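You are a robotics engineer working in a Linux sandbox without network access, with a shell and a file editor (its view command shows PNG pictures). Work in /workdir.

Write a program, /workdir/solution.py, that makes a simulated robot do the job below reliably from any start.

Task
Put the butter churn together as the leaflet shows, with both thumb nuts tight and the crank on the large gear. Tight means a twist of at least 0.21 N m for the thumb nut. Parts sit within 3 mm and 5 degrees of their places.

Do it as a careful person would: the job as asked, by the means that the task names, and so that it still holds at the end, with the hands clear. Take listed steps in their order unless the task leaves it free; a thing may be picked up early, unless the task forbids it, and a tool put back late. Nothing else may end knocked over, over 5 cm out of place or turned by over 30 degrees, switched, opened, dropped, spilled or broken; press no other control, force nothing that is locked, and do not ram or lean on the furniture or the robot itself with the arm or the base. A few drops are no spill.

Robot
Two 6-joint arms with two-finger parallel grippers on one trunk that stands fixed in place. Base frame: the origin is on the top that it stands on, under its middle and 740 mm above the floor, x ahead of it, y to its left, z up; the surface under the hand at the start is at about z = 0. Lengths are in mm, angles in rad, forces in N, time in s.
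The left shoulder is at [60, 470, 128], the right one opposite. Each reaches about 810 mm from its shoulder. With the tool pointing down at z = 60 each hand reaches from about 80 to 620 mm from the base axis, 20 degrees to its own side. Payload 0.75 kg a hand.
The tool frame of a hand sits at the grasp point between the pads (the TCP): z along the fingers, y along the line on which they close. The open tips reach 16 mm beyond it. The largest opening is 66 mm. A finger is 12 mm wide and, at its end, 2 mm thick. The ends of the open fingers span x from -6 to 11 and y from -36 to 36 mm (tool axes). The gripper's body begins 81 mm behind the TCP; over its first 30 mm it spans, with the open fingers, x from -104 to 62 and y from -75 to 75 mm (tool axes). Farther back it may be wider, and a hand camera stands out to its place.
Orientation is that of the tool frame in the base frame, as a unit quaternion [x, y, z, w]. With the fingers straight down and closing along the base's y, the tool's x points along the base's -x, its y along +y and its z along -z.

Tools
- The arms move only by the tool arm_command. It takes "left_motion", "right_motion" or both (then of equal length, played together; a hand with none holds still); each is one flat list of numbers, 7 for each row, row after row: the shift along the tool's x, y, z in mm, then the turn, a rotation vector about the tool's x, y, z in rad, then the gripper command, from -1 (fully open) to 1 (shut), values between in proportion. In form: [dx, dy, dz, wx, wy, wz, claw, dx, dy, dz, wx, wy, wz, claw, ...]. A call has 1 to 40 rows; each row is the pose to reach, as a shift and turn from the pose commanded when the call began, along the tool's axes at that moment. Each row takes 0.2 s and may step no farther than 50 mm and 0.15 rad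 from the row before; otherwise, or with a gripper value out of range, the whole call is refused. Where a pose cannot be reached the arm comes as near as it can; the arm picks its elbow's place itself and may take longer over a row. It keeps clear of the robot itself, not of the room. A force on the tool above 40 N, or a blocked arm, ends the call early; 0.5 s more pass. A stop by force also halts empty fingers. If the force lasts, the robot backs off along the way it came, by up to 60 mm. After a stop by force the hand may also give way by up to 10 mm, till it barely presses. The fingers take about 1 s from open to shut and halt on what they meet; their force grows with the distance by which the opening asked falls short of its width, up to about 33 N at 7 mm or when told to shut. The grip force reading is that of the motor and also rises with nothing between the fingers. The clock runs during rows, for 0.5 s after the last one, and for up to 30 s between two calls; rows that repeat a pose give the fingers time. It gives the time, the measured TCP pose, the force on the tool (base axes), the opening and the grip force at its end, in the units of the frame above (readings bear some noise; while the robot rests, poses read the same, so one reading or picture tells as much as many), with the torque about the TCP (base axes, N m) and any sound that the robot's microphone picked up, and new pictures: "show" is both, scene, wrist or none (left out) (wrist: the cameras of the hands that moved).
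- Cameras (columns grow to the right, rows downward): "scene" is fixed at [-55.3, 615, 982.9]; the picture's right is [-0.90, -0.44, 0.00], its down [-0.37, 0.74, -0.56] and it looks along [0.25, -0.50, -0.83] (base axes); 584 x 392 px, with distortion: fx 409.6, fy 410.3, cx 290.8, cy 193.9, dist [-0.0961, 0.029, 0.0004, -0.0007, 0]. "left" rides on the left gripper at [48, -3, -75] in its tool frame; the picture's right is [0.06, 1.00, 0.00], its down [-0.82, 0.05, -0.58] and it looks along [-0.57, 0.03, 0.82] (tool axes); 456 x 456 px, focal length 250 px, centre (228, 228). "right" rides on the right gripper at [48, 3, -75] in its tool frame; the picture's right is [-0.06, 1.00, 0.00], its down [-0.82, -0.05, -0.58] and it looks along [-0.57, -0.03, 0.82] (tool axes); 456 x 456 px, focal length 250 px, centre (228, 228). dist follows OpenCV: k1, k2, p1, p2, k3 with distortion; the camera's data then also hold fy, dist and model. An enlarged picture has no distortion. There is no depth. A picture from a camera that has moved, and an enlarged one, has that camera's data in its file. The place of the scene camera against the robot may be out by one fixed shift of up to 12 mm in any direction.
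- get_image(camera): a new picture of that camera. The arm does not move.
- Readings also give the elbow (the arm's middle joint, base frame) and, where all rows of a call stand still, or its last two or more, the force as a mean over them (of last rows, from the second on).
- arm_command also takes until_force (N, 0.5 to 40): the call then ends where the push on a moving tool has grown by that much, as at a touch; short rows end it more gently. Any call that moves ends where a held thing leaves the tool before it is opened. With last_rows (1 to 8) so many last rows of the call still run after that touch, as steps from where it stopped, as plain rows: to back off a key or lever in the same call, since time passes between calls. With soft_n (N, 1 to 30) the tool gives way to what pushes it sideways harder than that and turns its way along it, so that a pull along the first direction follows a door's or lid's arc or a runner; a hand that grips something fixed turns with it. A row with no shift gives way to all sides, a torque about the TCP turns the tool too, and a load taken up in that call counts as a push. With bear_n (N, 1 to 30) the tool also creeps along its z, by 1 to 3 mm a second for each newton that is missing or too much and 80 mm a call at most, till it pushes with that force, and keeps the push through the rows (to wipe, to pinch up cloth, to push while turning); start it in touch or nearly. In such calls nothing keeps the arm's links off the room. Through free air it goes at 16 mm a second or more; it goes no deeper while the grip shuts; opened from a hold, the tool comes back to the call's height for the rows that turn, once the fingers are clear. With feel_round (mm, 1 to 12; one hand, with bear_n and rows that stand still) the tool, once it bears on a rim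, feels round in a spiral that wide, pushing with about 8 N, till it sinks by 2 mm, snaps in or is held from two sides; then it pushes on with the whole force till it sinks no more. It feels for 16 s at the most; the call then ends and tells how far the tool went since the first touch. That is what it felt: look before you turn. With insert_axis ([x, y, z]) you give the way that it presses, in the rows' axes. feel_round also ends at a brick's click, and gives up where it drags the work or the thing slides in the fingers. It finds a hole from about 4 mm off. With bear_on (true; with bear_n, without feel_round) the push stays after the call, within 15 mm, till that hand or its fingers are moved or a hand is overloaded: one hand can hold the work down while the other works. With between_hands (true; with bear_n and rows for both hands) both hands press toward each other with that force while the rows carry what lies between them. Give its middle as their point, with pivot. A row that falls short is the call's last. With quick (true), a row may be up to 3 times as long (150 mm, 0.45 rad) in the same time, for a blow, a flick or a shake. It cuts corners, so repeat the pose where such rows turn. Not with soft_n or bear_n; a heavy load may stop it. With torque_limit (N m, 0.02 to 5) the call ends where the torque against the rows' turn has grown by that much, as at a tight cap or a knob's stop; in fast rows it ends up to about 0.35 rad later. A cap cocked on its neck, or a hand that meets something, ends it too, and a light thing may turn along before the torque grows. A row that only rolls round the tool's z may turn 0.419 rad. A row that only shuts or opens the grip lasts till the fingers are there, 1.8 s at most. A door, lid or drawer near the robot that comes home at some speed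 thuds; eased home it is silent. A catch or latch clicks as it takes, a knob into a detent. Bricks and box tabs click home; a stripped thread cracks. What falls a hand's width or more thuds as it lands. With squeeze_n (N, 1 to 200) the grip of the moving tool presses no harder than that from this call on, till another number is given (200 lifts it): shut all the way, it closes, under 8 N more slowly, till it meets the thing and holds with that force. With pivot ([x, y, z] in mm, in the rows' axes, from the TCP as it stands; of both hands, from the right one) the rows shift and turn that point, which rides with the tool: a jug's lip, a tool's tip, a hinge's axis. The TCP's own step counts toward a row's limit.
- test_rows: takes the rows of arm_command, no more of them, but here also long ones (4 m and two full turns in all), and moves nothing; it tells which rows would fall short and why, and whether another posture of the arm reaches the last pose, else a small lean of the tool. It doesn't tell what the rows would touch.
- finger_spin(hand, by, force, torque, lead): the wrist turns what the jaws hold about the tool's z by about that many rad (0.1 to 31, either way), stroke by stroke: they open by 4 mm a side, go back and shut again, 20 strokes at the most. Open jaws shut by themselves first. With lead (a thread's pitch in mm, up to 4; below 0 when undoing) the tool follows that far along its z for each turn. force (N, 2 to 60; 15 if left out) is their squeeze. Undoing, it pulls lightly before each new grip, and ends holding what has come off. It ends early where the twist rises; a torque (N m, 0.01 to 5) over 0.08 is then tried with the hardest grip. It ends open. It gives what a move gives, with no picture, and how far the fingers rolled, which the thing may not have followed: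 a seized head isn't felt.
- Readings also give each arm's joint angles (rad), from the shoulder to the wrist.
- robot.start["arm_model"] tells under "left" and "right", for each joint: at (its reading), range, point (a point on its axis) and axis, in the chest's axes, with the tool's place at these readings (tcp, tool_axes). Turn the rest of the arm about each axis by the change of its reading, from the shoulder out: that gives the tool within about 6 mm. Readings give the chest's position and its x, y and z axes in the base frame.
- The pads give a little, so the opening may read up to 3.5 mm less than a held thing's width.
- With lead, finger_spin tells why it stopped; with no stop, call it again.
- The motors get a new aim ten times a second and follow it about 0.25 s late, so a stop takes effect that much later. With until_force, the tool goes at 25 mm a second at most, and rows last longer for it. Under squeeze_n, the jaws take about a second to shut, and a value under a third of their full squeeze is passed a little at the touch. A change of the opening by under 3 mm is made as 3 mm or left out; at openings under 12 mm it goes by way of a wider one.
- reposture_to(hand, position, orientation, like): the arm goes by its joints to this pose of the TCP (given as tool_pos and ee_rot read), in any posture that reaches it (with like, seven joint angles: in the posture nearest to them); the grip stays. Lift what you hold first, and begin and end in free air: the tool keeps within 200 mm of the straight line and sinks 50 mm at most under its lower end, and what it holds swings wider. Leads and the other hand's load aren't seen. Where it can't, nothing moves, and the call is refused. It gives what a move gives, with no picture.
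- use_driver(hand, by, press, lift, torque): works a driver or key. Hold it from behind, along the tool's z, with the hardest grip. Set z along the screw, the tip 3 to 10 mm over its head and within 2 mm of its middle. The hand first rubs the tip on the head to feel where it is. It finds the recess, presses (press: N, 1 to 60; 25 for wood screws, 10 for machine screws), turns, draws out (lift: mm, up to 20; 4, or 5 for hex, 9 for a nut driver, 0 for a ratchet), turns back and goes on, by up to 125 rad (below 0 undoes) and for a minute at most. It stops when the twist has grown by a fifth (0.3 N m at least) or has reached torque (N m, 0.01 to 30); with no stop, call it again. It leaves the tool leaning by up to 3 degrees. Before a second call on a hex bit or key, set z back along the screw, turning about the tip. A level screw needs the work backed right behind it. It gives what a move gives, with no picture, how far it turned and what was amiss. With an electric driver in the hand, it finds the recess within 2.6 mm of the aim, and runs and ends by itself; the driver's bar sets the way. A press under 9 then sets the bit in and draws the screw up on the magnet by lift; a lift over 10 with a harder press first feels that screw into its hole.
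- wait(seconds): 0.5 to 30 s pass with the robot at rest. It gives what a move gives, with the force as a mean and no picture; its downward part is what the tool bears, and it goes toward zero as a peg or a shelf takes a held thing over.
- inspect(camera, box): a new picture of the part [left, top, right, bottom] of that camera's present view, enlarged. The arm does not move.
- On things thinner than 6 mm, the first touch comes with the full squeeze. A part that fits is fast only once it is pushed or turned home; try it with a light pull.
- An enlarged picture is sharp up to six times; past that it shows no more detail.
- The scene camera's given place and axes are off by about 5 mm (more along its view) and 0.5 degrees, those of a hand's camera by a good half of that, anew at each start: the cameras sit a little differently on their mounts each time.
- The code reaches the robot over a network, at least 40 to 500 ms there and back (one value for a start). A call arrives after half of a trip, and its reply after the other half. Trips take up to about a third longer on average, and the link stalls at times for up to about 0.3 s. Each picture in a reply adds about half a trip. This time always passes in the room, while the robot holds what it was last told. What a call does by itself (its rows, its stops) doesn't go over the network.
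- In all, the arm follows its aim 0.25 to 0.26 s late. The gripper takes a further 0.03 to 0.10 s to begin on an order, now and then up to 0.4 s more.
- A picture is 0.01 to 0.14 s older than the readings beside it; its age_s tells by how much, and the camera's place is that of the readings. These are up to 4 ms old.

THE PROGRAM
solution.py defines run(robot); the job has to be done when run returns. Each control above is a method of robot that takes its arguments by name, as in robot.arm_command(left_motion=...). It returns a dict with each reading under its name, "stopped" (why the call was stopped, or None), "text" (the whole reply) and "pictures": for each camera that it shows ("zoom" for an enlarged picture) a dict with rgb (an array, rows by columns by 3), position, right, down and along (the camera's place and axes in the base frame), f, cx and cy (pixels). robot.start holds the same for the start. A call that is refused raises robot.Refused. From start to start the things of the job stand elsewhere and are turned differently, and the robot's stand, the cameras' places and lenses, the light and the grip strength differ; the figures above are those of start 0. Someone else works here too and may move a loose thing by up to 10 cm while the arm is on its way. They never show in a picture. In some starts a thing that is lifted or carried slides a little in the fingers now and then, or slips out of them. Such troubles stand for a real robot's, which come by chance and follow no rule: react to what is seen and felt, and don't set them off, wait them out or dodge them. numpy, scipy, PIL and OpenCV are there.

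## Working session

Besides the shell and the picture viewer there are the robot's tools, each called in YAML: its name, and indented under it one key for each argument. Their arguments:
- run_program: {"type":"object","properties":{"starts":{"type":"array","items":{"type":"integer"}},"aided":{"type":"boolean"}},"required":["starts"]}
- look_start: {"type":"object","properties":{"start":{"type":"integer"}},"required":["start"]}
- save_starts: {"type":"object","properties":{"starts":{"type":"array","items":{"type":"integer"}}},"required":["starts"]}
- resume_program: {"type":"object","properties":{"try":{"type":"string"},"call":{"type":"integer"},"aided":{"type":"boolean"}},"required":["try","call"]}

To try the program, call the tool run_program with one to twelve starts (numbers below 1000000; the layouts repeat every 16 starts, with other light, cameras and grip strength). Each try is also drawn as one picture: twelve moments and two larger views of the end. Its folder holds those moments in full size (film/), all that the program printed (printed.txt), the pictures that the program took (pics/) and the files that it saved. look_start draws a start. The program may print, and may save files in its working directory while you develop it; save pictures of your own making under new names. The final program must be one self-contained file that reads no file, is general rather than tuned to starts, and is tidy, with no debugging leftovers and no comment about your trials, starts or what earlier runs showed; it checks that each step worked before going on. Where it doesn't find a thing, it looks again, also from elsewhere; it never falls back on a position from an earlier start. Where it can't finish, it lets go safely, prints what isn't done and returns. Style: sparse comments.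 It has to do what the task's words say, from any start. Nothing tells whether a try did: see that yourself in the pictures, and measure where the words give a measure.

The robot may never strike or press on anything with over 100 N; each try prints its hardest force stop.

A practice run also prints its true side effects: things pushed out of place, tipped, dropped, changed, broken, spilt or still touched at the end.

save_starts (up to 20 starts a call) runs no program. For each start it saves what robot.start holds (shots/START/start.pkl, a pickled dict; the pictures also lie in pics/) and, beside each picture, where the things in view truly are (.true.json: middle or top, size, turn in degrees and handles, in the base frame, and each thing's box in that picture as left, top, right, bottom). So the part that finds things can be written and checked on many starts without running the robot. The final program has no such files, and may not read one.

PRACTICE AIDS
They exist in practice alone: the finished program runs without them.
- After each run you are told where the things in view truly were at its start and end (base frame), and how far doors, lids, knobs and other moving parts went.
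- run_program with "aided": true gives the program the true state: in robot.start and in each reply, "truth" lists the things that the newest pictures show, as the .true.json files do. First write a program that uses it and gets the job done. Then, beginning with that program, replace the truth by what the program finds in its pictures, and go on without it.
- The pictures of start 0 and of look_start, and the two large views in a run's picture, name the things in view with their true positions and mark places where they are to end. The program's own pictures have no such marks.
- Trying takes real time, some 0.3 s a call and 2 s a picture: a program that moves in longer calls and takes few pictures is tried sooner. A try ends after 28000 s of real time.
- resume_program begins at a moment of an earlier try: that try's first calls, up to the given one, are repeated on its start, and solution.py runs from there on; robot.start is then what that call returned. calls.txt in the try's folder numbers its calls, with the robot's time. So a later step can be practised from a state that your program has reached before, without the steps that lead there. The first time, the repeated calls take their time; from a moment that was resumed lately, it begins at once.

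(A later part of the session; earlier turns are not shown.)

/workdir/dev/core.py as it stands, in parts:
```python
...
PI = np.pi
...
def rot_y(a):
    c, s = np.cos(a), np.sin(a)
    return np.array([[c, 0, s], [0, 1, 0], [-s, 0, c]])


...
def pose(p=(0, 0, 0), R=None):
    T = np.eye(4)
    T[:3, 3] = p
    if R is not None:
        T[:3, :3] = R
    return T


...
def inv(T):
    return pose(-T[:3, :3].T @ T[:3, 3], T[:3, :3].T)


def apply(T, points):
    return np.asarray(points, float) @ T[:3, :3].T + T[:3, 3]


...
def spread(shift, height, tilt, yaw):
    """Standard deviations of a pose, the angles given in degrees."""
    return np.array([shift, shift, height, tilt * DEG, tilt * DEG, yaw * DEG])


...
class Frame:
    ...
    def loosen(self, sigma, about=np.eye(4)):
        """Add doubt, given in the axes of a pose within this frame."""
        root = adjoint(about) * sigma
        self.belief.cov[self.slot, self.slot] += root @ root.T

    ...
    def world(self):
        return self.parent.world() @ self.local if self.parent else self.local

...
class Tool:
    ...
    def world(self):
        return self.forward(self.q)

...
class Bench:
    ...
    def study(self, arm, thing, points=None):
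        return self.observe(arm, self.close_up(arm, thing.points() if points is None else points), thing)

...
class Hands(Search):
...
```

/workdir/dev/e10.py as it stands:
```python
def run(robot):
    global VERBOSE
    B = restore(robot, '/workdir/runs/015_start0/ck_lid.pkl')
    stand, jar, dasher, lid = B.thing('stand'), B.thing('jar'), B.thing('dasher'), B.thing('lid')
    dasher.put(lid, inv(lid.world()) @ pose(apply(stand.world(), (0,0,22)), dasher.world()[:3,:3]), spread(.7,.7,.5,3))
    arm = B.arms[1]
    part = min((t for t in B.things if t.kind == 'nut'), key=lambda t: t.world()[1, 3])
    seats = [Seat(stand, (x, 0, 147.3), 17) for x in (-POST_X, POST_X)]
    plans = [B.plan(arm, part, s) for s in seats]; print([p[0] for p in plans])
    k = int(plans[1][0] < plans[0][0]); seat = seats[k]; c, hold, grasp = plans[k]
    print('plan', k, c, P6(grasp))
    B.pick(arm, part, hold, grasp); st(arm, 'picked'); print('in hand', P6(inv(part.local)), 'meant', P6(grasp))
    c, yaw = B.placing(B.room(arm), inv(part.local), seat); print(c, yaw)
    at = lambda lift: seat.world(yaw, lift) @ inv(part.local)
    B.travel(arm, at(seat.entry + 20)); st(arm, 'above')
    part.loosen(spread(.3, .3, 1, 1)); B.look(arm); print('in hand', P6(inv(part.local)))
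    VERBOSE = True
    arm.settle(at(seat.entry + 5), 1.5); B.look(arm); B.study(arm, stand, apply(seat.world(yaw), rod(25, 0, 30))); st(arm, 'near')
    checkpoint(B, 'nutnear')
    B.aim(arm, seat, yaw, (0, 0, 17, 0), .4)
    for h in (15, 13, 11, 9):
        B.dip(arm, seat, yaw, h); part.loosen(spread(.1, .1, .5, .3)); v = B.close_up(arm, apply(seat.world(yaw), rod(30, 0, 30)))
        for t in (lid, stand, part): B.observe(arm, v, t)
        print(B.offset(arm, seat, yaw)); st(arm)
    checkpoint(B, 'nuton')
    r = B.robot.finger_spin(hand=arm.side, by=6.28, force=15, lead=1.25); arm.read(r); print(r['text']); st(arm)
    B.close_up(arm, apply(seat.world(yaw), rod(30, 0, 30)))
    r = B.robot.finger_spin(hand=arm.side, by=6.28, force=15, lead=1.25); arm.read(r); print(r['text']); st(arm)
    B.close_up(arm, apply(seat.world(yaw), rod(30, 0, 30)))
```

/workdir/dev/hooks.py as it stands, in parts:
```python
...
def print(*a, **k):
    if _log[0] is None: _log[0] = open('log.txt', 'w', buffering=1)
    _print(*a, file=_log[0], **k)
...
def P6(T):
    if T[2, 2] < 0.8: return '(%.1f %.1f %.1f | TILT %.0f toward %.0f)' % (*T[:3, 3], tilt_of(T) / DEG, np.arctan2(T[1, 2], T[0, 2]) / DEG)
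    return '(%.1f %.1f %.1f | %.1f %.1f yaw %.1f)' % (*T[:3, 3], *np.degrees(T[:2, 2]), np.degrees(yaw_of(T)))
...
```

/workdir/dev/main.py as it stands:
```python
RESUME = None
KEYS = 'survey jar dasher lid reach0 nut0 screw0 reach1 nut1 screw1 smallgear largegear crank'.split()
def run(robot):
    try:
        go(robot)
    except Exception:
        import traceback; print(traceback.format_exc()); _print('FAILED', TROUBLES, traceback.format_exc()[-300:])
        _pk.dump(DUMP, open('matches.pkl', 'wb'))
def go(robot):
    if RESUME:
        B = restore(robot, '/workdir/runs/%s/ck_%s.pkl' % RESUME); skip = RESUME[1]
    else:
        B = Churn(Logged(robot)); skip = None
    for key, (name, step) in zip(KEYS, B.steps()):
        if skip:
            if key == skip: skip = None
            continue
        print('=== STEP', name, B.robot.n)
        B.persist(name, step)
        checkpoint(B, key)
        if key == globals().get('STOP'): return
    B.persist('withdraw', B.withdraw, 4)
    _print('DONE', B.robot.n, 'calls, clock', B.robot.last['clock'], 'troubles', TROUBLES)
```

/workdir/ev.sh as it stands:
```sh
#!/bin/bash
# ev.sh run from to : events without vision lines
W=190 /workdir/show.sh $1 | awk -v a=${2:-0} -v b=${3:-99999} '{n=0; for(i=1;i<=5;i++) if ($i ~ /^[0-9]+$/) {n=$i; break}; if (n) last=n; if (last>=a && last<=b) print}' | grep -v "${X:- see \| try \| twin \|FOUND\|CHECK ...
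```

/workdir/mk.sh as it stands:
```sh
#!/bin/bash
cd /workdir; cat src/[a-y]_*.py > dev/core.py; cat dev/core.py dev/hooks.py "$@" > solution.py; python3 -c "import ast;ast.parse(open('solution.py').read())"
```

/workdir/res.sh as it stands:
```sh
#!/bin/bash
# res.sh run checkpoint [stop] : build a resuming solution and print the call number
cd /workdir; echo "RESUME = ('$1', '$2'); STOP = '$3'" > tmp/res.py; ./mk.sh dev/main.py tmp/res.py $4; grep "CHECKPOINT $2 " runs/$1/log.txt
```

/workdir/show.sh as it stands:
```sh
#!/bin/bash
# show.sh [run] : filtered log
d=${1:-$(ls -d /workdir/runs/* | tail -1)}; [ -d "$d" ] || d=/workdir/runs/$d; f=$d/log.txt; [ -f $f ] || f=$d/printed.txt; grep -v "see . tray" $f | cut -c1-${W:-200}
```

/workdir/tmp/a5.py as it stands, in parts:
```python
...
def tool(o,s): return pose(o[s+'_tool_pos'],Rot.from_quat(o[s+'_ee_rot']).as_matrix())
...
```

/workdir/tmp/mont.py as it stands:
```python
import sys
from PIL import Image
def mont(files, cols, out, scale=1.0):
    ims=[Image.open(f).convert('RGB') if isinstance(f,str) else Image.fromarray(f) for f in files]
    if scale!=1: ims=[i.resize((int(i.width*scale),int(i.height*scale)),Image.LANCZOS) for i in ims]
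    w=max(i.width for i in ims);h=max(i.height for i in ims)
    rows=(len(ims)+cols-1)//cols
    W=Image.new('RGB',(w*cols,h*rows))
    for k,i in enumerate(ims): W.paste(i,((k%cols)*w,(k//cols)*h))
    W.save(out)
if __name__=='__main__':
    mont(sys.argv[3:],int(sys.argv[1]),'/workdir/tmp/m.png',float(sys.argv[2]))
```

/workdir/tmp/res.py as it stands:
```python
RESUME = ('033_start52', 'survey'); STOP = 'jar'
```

```bash
cd /workdir && X=zzzz ./ev.sh 035_start52 0 9999 | head -90; ./res.sh 033_start51 screw1 smallgear
```

```text
=== STEP put the jar in the stand 46
    51 see l stand f250 n429 q0.96 m0.80 [-1.44  4.39 -6.29] [ 0.92 -0.32  0.11]
    51 see l lid f250 n131 q0.94 m0.52 [-0.44  0.81 -0.39] [ 0.16 -0.08 -0.01]
    51 see l nut f250 n33 q1.00 m0.66 [-0.01  0.09 -0.59] [0.03 0.02 0.09]
    51 see l small gear f250 n67 q0.90 m0.44 [0.13 0.34 0.54] [0.19 0.07 0.11]
    51 see l large gear f250 n162 q0.90 m0.26 [ 0.05 -0.1  -0.44] [-0.03  0.11 -0.02]
    52 see l stand f366 n447 q0.95 m0.78 [-0.37 -0.03 -0.52] [ 0.25 -0.13  0.05]
    52 see l stand f366 n447 q0.95 m0.78 [-0.15 -0.01 -0.21] [ 0.13 -0.09  0.03]
  [plan] 52 left jar cost 3.2 lean 0 yaw -41
  [plan] 52 right jar cost inf
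    56 see l jar f250 n528 q0.90 m0.72 [-0.37 -0.06  1.61] [-0.47  0.09 -0.92]
    57 see l jar f378 n528 q0.84 m0.72 [-0.32 -0.81  0.85] [-0.33  0.08 -0.14]
    60 see l jar f357 n464 q0.85 m0.71 [-0.17 -0.74  0.45] [-0.48  0.12 -0.89]
  [seize] 66 w 4.6 gf 29.9 off [-0.12  0.53 -0.27 -0.04 -0.03  0.26]
    68 see l jar f251 n372 q0.76 m0.66 [-1.71 -1.58 -0.15] [-1.08  0.38  1.32]
    68 see l jar f251 n374 q0.78 m0.65 [-1.74 -1.19 -0.14] [-0.91  0.36 -2.72]
    68 see l jar f251 n372 q0.77 m0.67 [-1.69 -1.82 -0.21] [-1.2   0.37  0.89]
    68 see l jar f251 n370 q0.76 m0.66 [-0.02 -2.35  0.06] [-1.46 -0.4   0.49]
    68 see l jar f251 n369 q0.78 m0.63 [-0.03 -2.4   0.1 ] [-1.48 -0.38  1.61]
  [gauge] 68 True w 4.8 in hand (-32.3 -38.1 111.9 | -0.4 -0.8 yaw -44.8)
    71 see l jar f251 n373 q0.79 m0.70 [-0.08 -1.27 -0.  ] [-0.65  0.04 -0.41]
    71 see l jar f251 n373 q0.78 m0.70 [-0.12 -1.33 -0.02] [-0.68  0.06 -0.35]
    71 see l jar f251 n373 q0.79 m0.69 [-0.14 -1.35 -0.05] [-0.69  0.07 -0.27]
    71 see l jar f251 n373 q0.78 m0.69 [-0.14 -1.36 -0.04] [-0.7   0.07 -0.32]
    71 see l jar f251 n374 q0.77 m0.70 [-0.14 -1.38 -0.05] [-0.71  0.07 -0.36]
  [gauge] 71 True w 4.8 in hand (-32.2 -38.1 111.6 | -0.4 -1.4 yaw -44.7)
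    72 see l stand f250 n436 q0.93 m0.63 [1.22 0.19 0.58] [ 0.15 -0.05 -0.3 ]
    72 see l jar f250 n373 q0.78 m0.68 [-0.18 -0.16 -0.06] [-0.08  0.09  0.04]
    73 see l stand f480 n414 q0.88 m0.46 [-0.02  0.09  0.05] [-0.06 -0.06  0.12]
    73 see l jar f480 n421 q0.74 m0.68 [-0.13 -0.32  0.17] [-0.15  0.04 -0.38]
    77 see l stand f402 n339 q0.91 m0.79 [-0.1   0.06  0.73] [-0.08 -0.12  0.12]
    77 see l jar f402 n434 q0.77 m0.70 [-0.29  1.03  0.2 ] [ 0.48  0.13 -0.41]
  [approach] 77 (1.3 0.0 9.6 | -0.4 -0.2 yaw -90.3) want yaw 270
    80 dip to 1.7 from [ 1.   -0.91 11.7   0.08] got [-0.85  0.33 -1.16  0.04]
    82 see l stand f381 n335 q0.93 m0.80 [0.25 0.29 0.32] [-0.04 -0.1   0.2 ]
    82 see l jar f381 n263 q0.90 m0.72 [ 0.21 -0.   -0.05] [-0.01 -0.07  0.18]
  [lower] 82 (-0.1 -1.5 -0.2 | -0.0 0.3 yaw -89.9)
    86 see l stand f445 n498 q0.96 m0.65 [-0.01 -0.16  0.47] [ 0.   -0.06 -0.02]
    86 see l jar f445 n323 q0.95 m0.74 [-0.19 -0.11 -0.55] [-0.03  0.35 -0.1 ]
  [sits] 86 jar True (-0.1 -1.6 -0.5 | -0.0 0.1 yaw -89.9)
== CHECKPOINT jar call 86
== CHECKPOINT screw1 call 407
```

resume_program:
  try: "033_start51"
  call: 407

```text
start 51: the program ran to its end; ended at 833 s after 55 calls; force stops 1, the hardest at 40 N; side effects: none; picture: runs/036_start51/film.png
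truly, at the start (base frame, mm): churn stand middle [299.0, 58.0, 82.0], turned 95.0 degrees; churn jar middle [305.0, 278.0, 64.0], turned -149.0 degrees; churn dasher middle [236.0, 405.0, 77.0], turned -86.0 degrees; churn lid middle [380.0, -290.0, 22.0], turned -90.0 degrees; small gear middle [288.0, -300.0, 14.0], turned -13.0 degrees; large gear middle [248.0, -215.0, 22.0], turned -90.0 degrees; churn crank middle [134.0, -249.0, 22.0], turned 136.0 degrees; thumb nut middle [379.0, 412.0, 12.0], turned -132.0 degrees; thumb nut middle [293.0, -355.0, 12.0], turned 90.0 degrees; churn leaflet middle [559.0, 22.0, 133.0], turned -90.0 degrees; grey prep tray middle [318.0, -290.0, 6.0], turned -90.0 degrees; teal prep tray middle [295.0, 348.0, 6.0], turned -86.0 degrees
truly, at the end (base frame, mm): churn stand middle [295.0, 55.0, 82.0], turned 94.0 degrees; churn jar middle [295.0, 55.0, 76.0], turned -156.0 degrees; churn dasher middle [295.0, 54.0, 95.0], turned -131.0 degrees; churn lid middle [295.0, 54.0, 148.0], turned -86.0 degrees; small gear middle [295.0, 54.0, 158.0], turned 48.0 degrees; large gear middle [248.0, -215.0, 22.0], turned -90.0 degrees; churn crank middle [134.0, -249.0, 22.0], turned 136.0 degrees; thumb nut middle [289.0, 139.0, 155.0], turned -163.0 degrees; thumb nut middle [300.0, -30.0, 155.0], turned 120.0 degrees; churn leaflet middle [559.0, 22.0, 133.0], turned -90.0 degrees; teal prep tray middle [295.0, 348.0, 6.0], turned -86.0 degrees; grey prep tray middle [318.0, -290.0, 6.0], turned -90.0 degrees
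```

```bash
cd /workdir && X=zzzz ./ev.sh 036_start51 0 9999 | head -120
```

```text
=== STEP put on the small gear 407
    412 see r stand f250 n54 q0.89 m0.00 [-1.    0.13 -0.09] [-0.01  0.01 -0.14]
    412 see r lid f250 n274 q0.93 m0.64 [ 0.72  0.14 -0.48] [-0.08  0.06 -0.03]
    412 see r dasher f250 n41 q0.80 m0.32 [-0.01 -0.02  0.01] [ 0.01 -0.01 -0.04]
    412 see r nut f250 n45 q0.76 m0.44 [-0.04 -0.04  0.28] [0.06 0.01 0.31]
    413 see r dasher f540 n76 q0.78 m0.44 [-0.13  0.12  0.02] [-0.01 -0.01 -3.39]
    413 see r dasher f540 n76 q0.78 m0.45 [-0.02  0.03  0.  ] [-0.   -0.    0.02]
  [plan] 413 left small gear cost inf
  [plan] 413 right small gear cost 6.1 lean 12 yaw 77
    417 see r stand f250 n199 q0.86 m0.39 [-0.35 -0.38  0.16] [-0.04  0.04  0.05]
    417 see r dasher f250 n122 q0.57 m0.37 [ 0.09  0.23 -0.27] [-0.01 -0.05  1.59]
    417 see r jar f250 n38 q0.74 m0.52 [-0.01  0.1  -0.03] [ 0.   -0.03  0.02]
    417 see r small gear f250 n200 q0.70 m0.73 [-0.09 -0.82 -1.67] [0.06 0.1  0.2 ]
    418 see r small gear f1310 n334 q0.88 m0.75 [-0.11 -0.67 -0.27] [-0.76  0.07 -0.18]
    420 see r small gear f1106 n317 q0.81 m0.68 [0.05 0.13 0.33] [-0.42  0.04 -0.02]
  !! STOP 424 stopped in row 1 (right hand): the force on the tool passed its limit at 40 N (the readings are from after the stop); the comm
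  >> 424 arm_command stops so far: 1, the hardest at 40 N | stopped in row 1 (right hand): the force on the tool passed its limit at 40 N (t
  ## TROUBLE the right arm was stopped: stopped in row 1 (right hand): the force on the tool passed its limit at 40 N (the readings are from
Could not yet put on the small gear: the right arm was stopped: stopped in row 1 (right hand): the force on the tool passed its limit at 40 
  >> 425 arm_command stops so far: 1, the hardest at 40 N
  >> 426 arm_command stops so far: 1, the hardest at 40 N
  >> 427 arm_command stops so far: 1, the hardest at 40 N
  >> 428 arm_command stops so far: 1, the hardest at 40 N
  >> 429 arm_command stops so far: 1, the hardest at 40 N
    430 see r stand f250 n58 q0.72 m0.00 [ 0.15 -0.24 -0.19] [-0.01 -0.01 -0.02]
    430 see r lid f250 n265 q0.97 m0.68 [-0.3   0.   -0.11] [-0.03  0.09  0.05]
    430 see r dasher f250 n41 q0.78 m0.37 [ 0.01 -0.03 -0.09] [ 0.01 -0.    0.06]
    430 see r jar f250 n32 q0.78 m0.48 [-0.11 -0.11  0.06] [-0.02  0.04 -0.03]
    430 see r nut f250 n43 q0.67 m0.42 [-0.   -0.05  0.27] [0.05 0.02 0.02]
    431 see r dasher f545 n83 q0.71 m0.48 [ 0.06 -0.14 -0.08] [0.02 0.01 0.22]
    431 see r dasher f545 n83 q0.72 m0.48 [ 0.01  0.01 -0.05] [ 0.01  0.   -0.06]
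  [plan] 431 left small gear cost inf
  [plan] 431 right small gear cost 6.1 lean 12 yaw -13
  >> 432 arm_command stops so far: 1, the hardest at 40 N
  >> 433 arm_command stops so far: 1, the hardest at 40 N
  >> 434 arm_command stops so far: 1, the hardest at 40 N
    435 see r small gear f250 n198 q0.92 m0.59 [-1.48  0.74 -0.64] [ 0.11 -0.08 -0.2 ]
    435 see r large gear f250 n124 q0.75 m0.36 [ 0.13 -0.27 -0.67] [-0.07  0.15 -0.16]
    436 see r small gear f1310 n322 q0.80 m0.71 [-0.46 -0.12 -0.49] [-0.03  0.34  0.04]
  >> 437 arm_command stops so far: 1, the hardest at 40 N
    438 see r small gear f1117 n313 q0.78 m0.69 [-0.37  0.08  0.07] [-0.09  0.19 -0.05]
  >> 439 arm_command stops so far: 1, the hardest at 40 N
  >> 440 arm_command stops so far: 1, the hardest at 40 N
  >> 441 arm_command stops so far: 1, the hardest at 40 N
  >> 442 arm_command stops so far: 1, the hardest at 40 N
  [seize] 442 w 13.3 gf 27.8 off [ 1.19 -0.74  0.27  0.44  0.21  0.27]
  >> 443 arm_command stops so far: 1, the hardest at 40 N
    444 see r small gear f934 n217 q0.82 m0.73 [2.26 0.04 0.16] [ 0.05  0.15 -0.71]
    444 see r small gear f934 n217 q0.83 m0.73 [2.31 0.04 0.2 ] [ 0.07  0.09 -0.73]
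    444 see r small gear f934 n217 q0.83 m0.73 [2.32 0.04 0.22] [ 0.07  0.1  -0.75]
    444 see r small gear f934 n218 q0.84 m0.73 [2.33 0.04 0.23] [ 0.07  0.11 -0.77]
    444 see r small gear f934 n218 q0.83 m0.73 [2.34 0.04 0.24] [ 0.07  0.11 -0.78]
  [gauge] 444 True w 13.3 in hand (-0.2 -0.1 28.8 | 11.7 -0.3 yaw -179.6)
  >> 445 arm_command stops so far: 1, the hardest at 40 N
  >> 446 arm_command stops so far: 1, the hardest at 40 N
  >> 447 arm_command stops so far: 1, the hardest at 40 N
    448 see r small gear f919 n217 q0.88 m0.69 [0.05 0.02 0.18] [0.08 0.3  0.28]
  [gauge] 448 True w 13.3 in hand (-0.3 -0.1 28.6 | 11.4 -0.2 yaw -179.9)
    449 see r lid f250 n192 q0.95 m0.47 [-0.38  0.61 -0.13] [-0.05 -0.01  0.03]
    449 see r nut f250 n42 q0.88 m0.72 [ 0.05 -0.05  0.12] [-0.07  0.05  0.6 ]
    449 see r small gear f250 n176 q0.76 m0.60 [-0.5  -0.03 -0.72] [-0.18 -0.28  0.31]
  >> 450 arm_command stops so far: 1, the hardest at 40 N
  >> 451 arm_command stops so far: 1, the hardest at 40 N
    452 see r stand f359 n54 q1.00 m0.00 [ 0.39 -0.13 -0.09] [-0.03 -0.11 -0.09]
    452 see r lid f359 n221 q0.91 m0.00 [ 0.21  0.05 -0.22] [-0.06  0.03  0.06]
    452 see r small gear f359 n199 q0.76 m0.67 [-0.16 -0.01 -0.12] [0.19 0.35 0.01]
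  [approach] 452 (0.9 -0.3 23.9 | -0.0 -0.1 yaw -90.0) want yaw 270
  >> 453 arm_command stops so far: 1, the hardest at 40 N
  >> 454 arm_command stops so far: 1, the hardest at 40 N
    454 dip to 14.3 from [ 0.08 -0.7  23.79  0.05] got [-0.37  0.45 14.94  0.12]
  >> 455 arm_command stops so far: 1, the hardest at 40 N
    456 see r stand f305 n32 q1.00 m0.00 [-0.06 -0.32  0.06] [-0.05  0.   -0.06]
    456 see r lid f305 n190 q0.87 m0.00 [ 0.02 -0.01 -0.08] [0.   0.04 0.07]
    456 see r small gear f305 n191 q0.76 m0.62 [-0.15  0.05 -0.27] [ 0.18 -0.23  0.39]
  >> 457 arm_command stops so far: 1, the hardest at 40 N
    458 see r lid f291 n186 q0.84 m0.00 [0.13 0.1  0.03] [0.01 0.02 0.09]
    458 see r small gear f291 n117 q0.74 m0.44 [ 0.2   0.   -0.33] [ 0.14 -1.71  0.84]
  [lower] 458 (0.3 -0.0 0.4 | 0.0 1.3 yaw -89.4)
  >> 459 arm_command stops so far: 1, the hardest at 40 N
  >> 460 arm_command stops so far: 1, the hardest at 40 N
  >> 461 arm_command stops so far: 1, the hardest at 40 N
    462 see r stand f370 n63 q1.00 m0.00 [ 0.41 -0.29 -0.1 ] [-0.03 -0.07 -0.  ]
    462 see r lid f370 n249 q0.92 m0.00 [ 0.16  0.06 -0.11] [-0.05  0.01  0.04]
    462 see r dasher f370 n32 q0.72 m0.65 [-0.05 -0.06 -0.14] [ 0.03 -0.01 -0.01]
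    462 see r small gear f370 n258 q0.78 m0.67 [-0.09  0.01 -0.31] [ 0.68  0.08 -0.78]
  [sits] 462 small gear True (0.4 0.0 0.3 | -0.5 1.1 yaw -90.1)
== CHECKPOINT smallgear call 462
```

```bash
cd /workdir && ls runs/036_start51 | head -40; grep -n "^4[12][0-9]" runs/036_start51/calls.txt | cut -c1-260 | head -30; grep -n "STOP" runs/036_start51/log.txt | cut -c1-900; grep -n ">> 424" runs/036_start51/log.txt
```

```text
calls.txt
ck_smallgear.pkl
film
film.png
log.txt
matches.pkl
ov0412.jpg
ov0413.jpg
ov0417.jpg
ov0418.jpg
ov0420.jpg
ov0430.jpg
ov0431.jpg
ov0435.jpg
ov0436.jpg
ov0438.jpg
ov0444.jpg
ov0448.jpg
ov0449.jpg
ov0452.jpg
ov0456.jpg
ov0458.jpg
ov0462.jpg
pics
printed.txt
solution.py
410:410 744.0 s arm_command
411:411 745.6 s arm_command
412:412 745.8 s get_image
413:413 746.6 s inspect
414:414 748.9 s arm_command
415:415 753.4 s arm_command
416:416 754.9 s arm_command
417:417 755.2 s get_image
418:418 756.2 s inspect
419:419 759.3 s arm_command
420:420 759.6 s inspect
421:421 761.6 s arm_command
422:422 762.8 s arm_command
423:423 763.7 s arm_command
424:424 764.9 s arm_command
425:425 765.8 s arm_command
426:426 767.4 s arm_command
427:427 769.6 s arm_command
428:428 773.9 s arm_command
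429:429 775.4 s arm_command
16:  !! STOP 424 stopped in row 1 (right hand): the force on the tool passed its limit at 40 N (the readings are from after the stop); the commanded pose is now the measured one
17:  >> 424 arm_command stops so far: 1, the hardest at 40 N | stopped in row 1 (right hand): the force on the tool passed its limit at 40 N (the readings are from after the stop); the commanded pose is now the measured one
```

```bash
cd /workdir && python3 tmp/mont.py 3 0.6 runs/036_start51/ov0417.jpg runs/036_start51/ov0418.jpg runs/036_start51/ov0420.jpg runs/036_start51/ov0435.jpg runs/036_start51/ov0438.jpg runs/036_start51/ov0444.jpg; grep -n "small gear" runs/033_start51/log.txt | sed -n 1,200p | grep -v " see " | cut -c1-160 | head -30
```

```text
37:    40 examine small gear f1499 n259 q0.74 (280.2 -304.6 -3.9 | -0.3 -0.0 yaw 166.7)
38:  40 FOUND small gear (280.1 -305.0 2.1 | -0.1 0.0 yaw 166.7)
349:=== STEP put on the small gear 407
350:  [plan] 407 left small gear cost inf
351:  [plan] 407 right small gear cost 6.1 lean 12 yaw 77
359:  ## TROUBLE the fingers missed the small gear (opening 27.0)
360:Could not yet put on the small gear: the fingers missed the small gear (opening 27.0)
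361:  [plan] 428 left small gear cost inf
362:  [plan] 428 right small gear cost 7.4 lean 24 yaw -13
444:  ## TROUBLE the small gear does not go in
445:Could not yet put on the small gear: the small gear does not go in
464:    561 examine small gear f1499 n259 q0.83 (228.9 -120.6 -3.4 | 0.4 0.4 yaw 15.2)
465:  561 FOUND small gear (228.9 -120.6 -3.4 | 0.4 0.5 yaw 15.2)
466:  [plan] 561 left small gear cost inf
467:  [plan] 561 right small gear cost 9.1 lean 12 yaw -165
508:  [sits] 598 small gear True (-0.6 -0.3 1.3 | 0.1 0.5 yaw 90.2)
```

View /workdir/tmp/m.png

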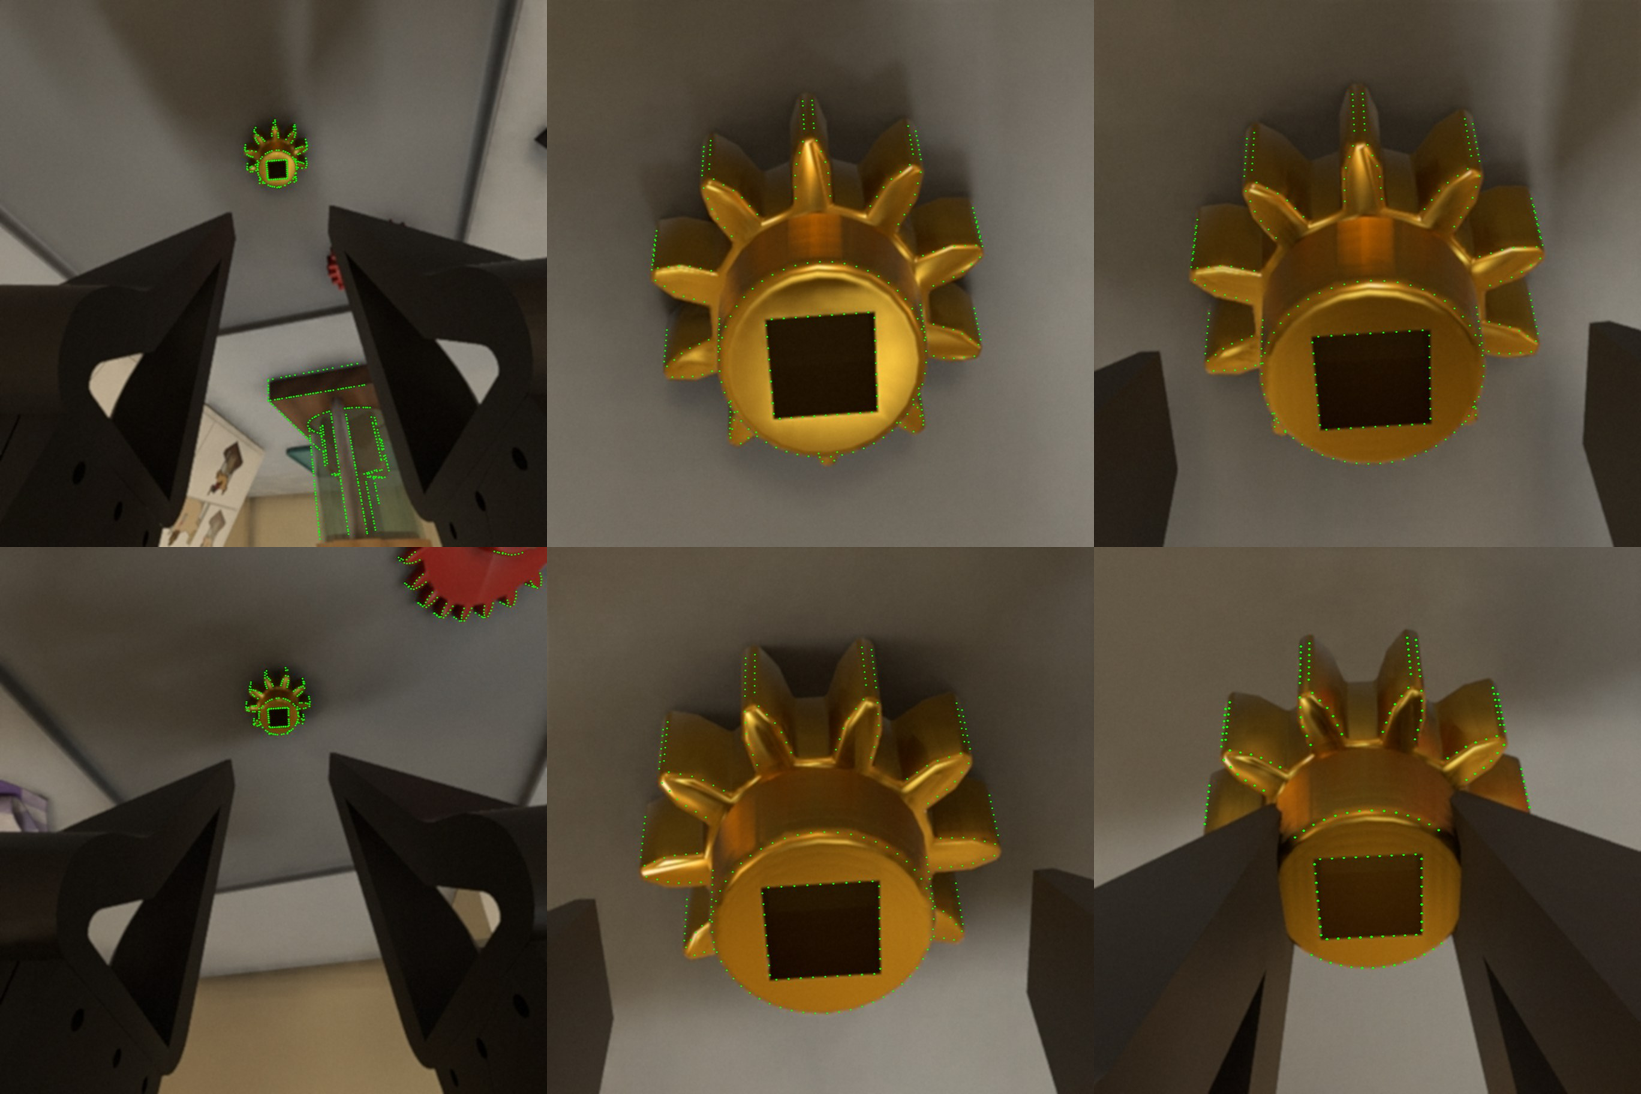

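```bash
cd /workdir && cat > tmp/x1.py <<'EOF'
_seize1 = Hands.seize
def _seize(self, arm, part, hold, grasp):
    g0 = arm.grip
    def grip(opening, **o):
        if opening == 0:
            rel = lambda: inv(part.world()) @ arm.tool.world()
            print('before: tip', apply(rel(), (2.5, 0, 16)), 'force', arm.reply[arm.side + '_force'], 'cmd-q', (arm.command - arm.tool.q) * 1000, 'sag', arm.sag * 1000)
            part.loosen(spread(2, 2, 1, 1))
            self.study(arm, part)
            print('seen: tip', apply(rel(), (2.5, 0, 16)), P6(rel() @ pose(R=rot_y(PI))))
            for w in (29, 26, 23, 20):
                g0(w, squeeze_n=10)
                print('w', arm.width, 'tip', apply(rel(), (2.5, 0, 16)), 'force', arm.reply[arm.side + '_force'], arm.reply[arm.side + '_grip_force'])
                part.loosen(spread(2, 2, 1, 1))
                self.study(arm, part)
                print('seen: tip', apply(rel(), (2.5, 0, 16)), P6(rel() @ pose(R=rot_y(PI))))
            raise SystemError('stop')
        g0(opening, **o)
    arm.grip = grip
    return _seize1(self, arm, part, hold, grasp)
Hands.seize = _seize
EOF
./res.sh 033_start51 screw1 smallgear tmp/x1.py; grep -h "missed the" runs/0[23]*/log.txt | grep TROUBLE | sort | uniq -c
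```

```text
== CHECKPOINT screw1 call 407
      8   ## TROUBLE the fingers missed the small gear
      1   ## TROUBLE the fingers missed the small gear (opening 27.0)
```

resume_program:
  try: "033_start51"
  call: 407

```text
start 51: the program ran to its end; ended at 784 s after 34 calls; force stops 0; side effects: churn pinion is still touched; picture: runs/037_start51/film.png
truly, at the start (base frame, mm): churn stand middle [299.0, 58.0, 82.0], turned 95.0 degrees; churn jar middle [305.0, 278.0, 64.0], turned -149.0 degrees; churn dasher middle [236.0, 405.0, 77.0], turned -86.0 degrees; churn lid middle [380.0, -290.0, 22.0], turned -90.0 degrees; small gear middle [288.0, -300.0, 14.0], turned -13.0 degrees; large gear middle [248.0, -215.0, 22.0], turned -90.0 degrees; churn crank middle [134.0, -249.0, 22.0], turned 136.0 degrees; thumb nut middle [379.0, 412.0, 12.0], turned -132.0 degrees; thumb nut middle [293.0, -355.0, 12.0], turned 90.0 degrees; churn leaflet middle [559.0, 22.0, 133.0], turned -90.0 degrees; grey prep tray middle [318.0, -290.0, 6.0], turned -90.0 degrees; teal prep tray middle [295.0, 348.0, 6.0], turned -86.0 degrees
truly, at the end (base frame, mm): churn stand middle [295.0, 55.0, 82.0], turned 94.0 degrees; churn jar middle [295.0, 55.0, 76.0], turned -156.0 degrees; churn dasher middle [295.0, 55.0, 95.0], turned -131.0 degrees; churn lid middle [295.0, 54.0, 148.0], turned -86.0 degrees; small gear middle [288.0, -300.0, 14.0], turned -13.0 degrees; large gear middle [248.0, -215.0, 22.0], turned -90.0 degrees; churn crank middle [134.0, -249.0, 22.0], turned 136.0 degrees; thumb nut middle [289.0, 139.0, 155.0], turned -163.0 degrees; thumb nut middle [300.0, -30.0, 155.0], turned 120.0 degrees; grey prep tray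 middle [318.0, -290.0, 6.0], turned -90.0 degrees; napkin middle [276.0, -584.0, 18.0], its own corners [[254.0, -585.0, 1.0], [209.0, -657.0, 1.0], [303.0, -586.0, 1.0], [311.0, -460.0, 3.0]], 23% lying open; teal prep tray middle [295.0, 348.0, 6.0], turned -86.0 degrees; churn leaflet middle [559.0, 22.0, 133.0], turned -90.0 degrees
FAILED [] 2084, in g
    r = f(self, *a, **k); print('  [%s] %d' % (name, self.robot.n), fmt(self, r, *a)); return r
  File "solution.py", line 1456, in seize
    arm.grip(0, squeeze_n=200)
    ~~~~~~~~^^^^^^^^^^^^^^^^^^
  File "solution.py", line 2142, in grip
    raise SystemError('stop')
SystemError: stop
```

```bash
cd /workdir && X=zzzz C=200 ./ev.sh 037_start51 417 9999 | head -40; ls runs/037_start51/ov*; python3 tmp/mont.py 3 0.6 $(ls runs/037_start51/ov04[23]*.jpg | tail -5); grep -l "missed the small" runs/*/log.txt
```

```text
    417 see r stand f250 n197 q0.85 m0.46 [-0.39 -0.06 -0.02] [-0.01  0.02 -0.09]
    417 see r dasher f250 n104 q0.57 m0.44 [ 0.12  0.35 -0.33] [-0.01 -0.07  1.63]
    417 see r jar f250 n38 q0.74 m0.53 [-0.01  0.1  -0.02] [-0.   -0.04  0.03]
    417 see r small gear f250 n201 q0.70 m0.70 [ 0.06 -0.34 -1.38] [ 0.28 -0.14  0.29]
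    418 see r small gear f1295 n334 q0.88 m0.76 [-0.01 -0.57 -0.17] [-0.92  0.14 -0.07]
    425 see r small gear f1117 n319 q0.82 m0.70 [ 0.07 -0.15 -0.09] [-0.41  0.01 -0.26]
before: tip [-0.07  1.59 10.89] force [0.1, 0.5, -1.1] cmd-q [ 0.91 -6.64 -5.92  3.65 -7.17 -3.09] sag [ 0.2  -6.9  -5.72  2.55 -7.14 -3.09]
    433 see r small gear f1055 n310 q0.83 m0.70 [-0.04 -0.27  0.32] [-0.48  0.21  0.11]
seen: tip [-0.06  1.79 10.62] (-0.2 2.5 26.8 | -0.5 11.4 yaw -90.0)
w 29.0 tip [-0.14  1.75 10.72] force [0.8, 1.2, -0.5] 0.1
    435 see r small gear f1065 n280 q0.84 m0.70 [-0.01 -0.03 -0.02] [-0.28  0.04 -0.01]
seen: tip [-0.14  1.72 10.74] (-0.3 2.4 26.9 | -0.5 11.3 yaw -90.0)
w 27.5 tip [-0.2   1.62 10.86] force [0.3, -0.4, 0.1] 4.4
    437 see r small gear f1055 n268 q0.84 m0.72 [-0.22 -0.23 -0.1 ] [ 0.31 -0.06 -0.79]
seen: tip [-0.    1.9  10.92] (-0.1 2.6 27.1 | -0.5 11.4 yaw -89.4)
w 27.3 tip [ 0.01  1.79 11.1 ] force [1.1, 0.1, -0.4] 8.2
    439 see r small gear f1055 n265 q0.82 m0.70 [-0.05  0.05  0.2 ] [0.49 0.16 0.22]
seen: tip [ 0.04  1.88 10.92] (-0.1 2.7 27.1 | -0.6 11.7 yaw -89.6)
w 27.3 tip [-0.07  1.84 11.02] force [0.0, 0.2, 0.0] 8.3
    441 see r small gear f1055 n266 q0.85 m0.71 [-0.08  0.05  0.07] [ 0.51 -0.04 -0.37]
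seen: tip [ 0.    1.91 10.94] (-0.1 2.8 27.1 | -0.6 12.0 yaw -89.3)
Traceback (most recent call last):
  File "solution.py", line 2106, in run
    go(robot)
    ~~^^^^^^^
  File "solution.py", line 2120, in go
    B.persist(name, step)
    ~~~~~~~~~^^^^^^^^^^^^
  File "solution.py", line 1947, in persist
    if attempt():
       ~~~~~~~^^
  File "solution.py", line 1769, in fit
    arm = self.fetch(part, seat)
  File "solution.py", line 1719, in fetch
    self.pick(arm, part, hold, grasp, max(seat.entry + 12 if part.fitted else 0, 30))
    ~~~~~~~~~^^^^^^^^^^^^^^^^^^^^^^^^^^^^^^^^^^^^^^^^^^^^^^^^^^^^^^^^^^^^^^^^^^^^^^^^
  File "solution.py", line 1463, in pick
    point = self.seize(arm, part, hold, grasp)
  File "solution.py", line 2145, in _seize
    return _seize1(self, arm, part, hold, grasp)
runs/037_start51/ov0412.jpg
runs/037_start51/ov0413.jpg
runs/037_start51/ov0417.jpg
runs/037_start51/ov0418.jpg
runs/037_start51/ov0425.jpg
runs/037_start51/ov0433.jpg
runs/037_start51/ov0435.jpg
runs/037_start51/ov0437.jpg
runs/037_start51/ov0439.jpg
runs/037_start51/ov0441.jpg
runs/024_start2/log.txt
runs/025_start2/log.txt
runs/033_start51/log.txt
```

View /workdir/tmp/m.png

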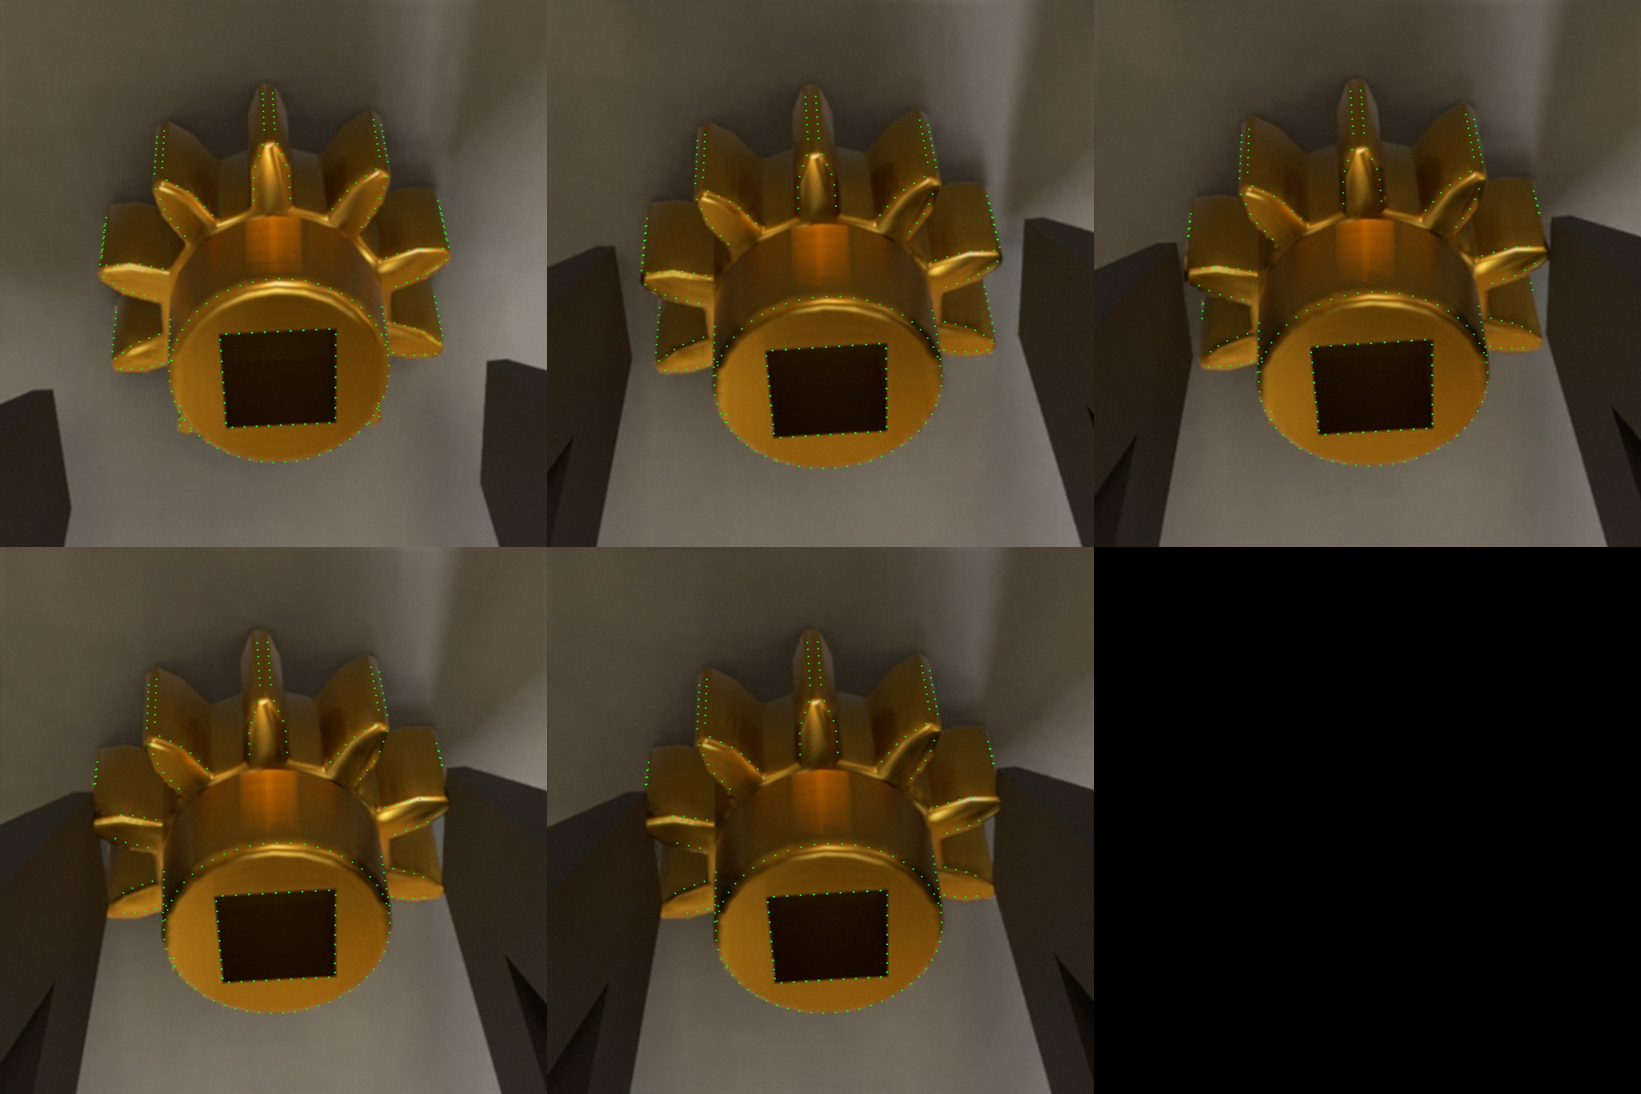

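```bash
cd /workdir && cat > tmp/x1.py <<'EOF'
_seize1 = Hands.seize
def _seize(self, arm, part, hold, grasp):
    global VERBOSE
    VERBOSE = True
    s0 = arm.send
    def send(commands, **o):
        s0(commands, **o)
        print('        -> tip', apply(inv(part.world()) @ arm.tool.world(), (2.5, 0, 16)), 'q', arm.tool.q, 'sag', arm.sag * 1000, 'F', arm.reply[arm.side + '_force'])
    arm.send = send
    _seize1(self, arm, part, hold, grasp)
    raise SystemError('stop')
Hands.seize = _seize
EOF
./res.sh 033_start51 screw1 smallgear tmp/x1.py; sed -i 's/    VERBOSE = True/    VERBOSE = True/' solution.py
```

```text
== CHECKPOINT screw1 call 407
```

resume_program:
  try: "033_start51"
  call: 407

```text
start 51: the program ran to its end; ended at 770 s after 21 calls; force stops 0; side effects: churn pinion is still touched; picture: runs/038_start51/film.png
truly, at the start (base frame, mm): churn stand middle [299.0, 58.0, 82.0], turned 95.0 degrees; churn jar middle [305.0, 278.0, 64.0], turned -149.0 degrees; churn dasher middle [236.0, 405.0, 77.0], turned -86.0 degrees; churn lid middle [380.0, -290.0, 22.0], turned -90.0 degrees; small gear middle [288.0, -300.0, 14.0], turned -13.0 degrees; large gear middle [248.0, -215.0, 22.0], turned -90.0 degrees; churn crank middle [134.0, -249.0, 22.0], turned 136.0 degrees; thumb nut middle [379.0, 412.0, 12.0], turned -132.0 degrees; thumb nut middle [293.0, -355.0, 12.0], turned 90.0 degrees; churn leaflet middle [559.0, 22.0, 133.0], turned -90.0 degrees; grey prep tray middle [318.0, -290.0, 6.0], turned -90.0 degrees; teal prep tray middle [295.0, 348.0, 6.0], turned -86.0 degrees
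truly, at the end (base frame, mm): churn stand middle [295.0, 55.0, 82.0], turned 94.0 degrees; churn jar middle [295.0, 55.0, 76.0], turned -156.0 degrees; churn dasher middle [295.0, 55.0, 95.0], turned -131.0 degrees; churn lid middle [295.0, 54.0, 148.0], turned -86.0 degrees; small gear middle [288.0, -300.0, 14.0], turned -13.0 degrees; large gear middle [248.0, -215.0, 22.0], turned -90.0 degrees; churn crank middle [134.0, -249.0, 22.0], turned 136.0 degrees; thumb nut middle [289.0, 139.0, 155.0], turned -163.0 degrees; thumb nut middle [300.0, -30.0, 155.0], turned 120.0 degrees; grey prep tray middle [318.0, -290.0, 6.0], turned -90.0 degrees; napkin middle [276.0, -584.0, 18.0], its own corners [[254.0, -585.0, 1.0], [209.0, -657.0, 1.0], [303.0, -586.0, 1.0], [311.0, -460.0, 3.0]], 23% lying open; teal prep tray middle [295.0, 348.0, 6.0], turned -86.0 degrees; churn leaflet middle [559.0, 22.0, 133.0], turned -90.0 degrees
FAILED [] y + 12 if part.fitted else 0, 30))
    ~~~~~~~~~^^^^^^^^^^^^^^^^^^^^^^^^^^^^^^^^^^^^^^^^^^^^^^^^^^^^^^^^^^^^^^^^^^^^^^^^
  File "solution.py", line 1463, in pick
    point = self.seize(arm, part, hold, grasp)
  File "solution.py", line 2136, in _seize
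    raise SystemError('stop')
SystemError: stop
```

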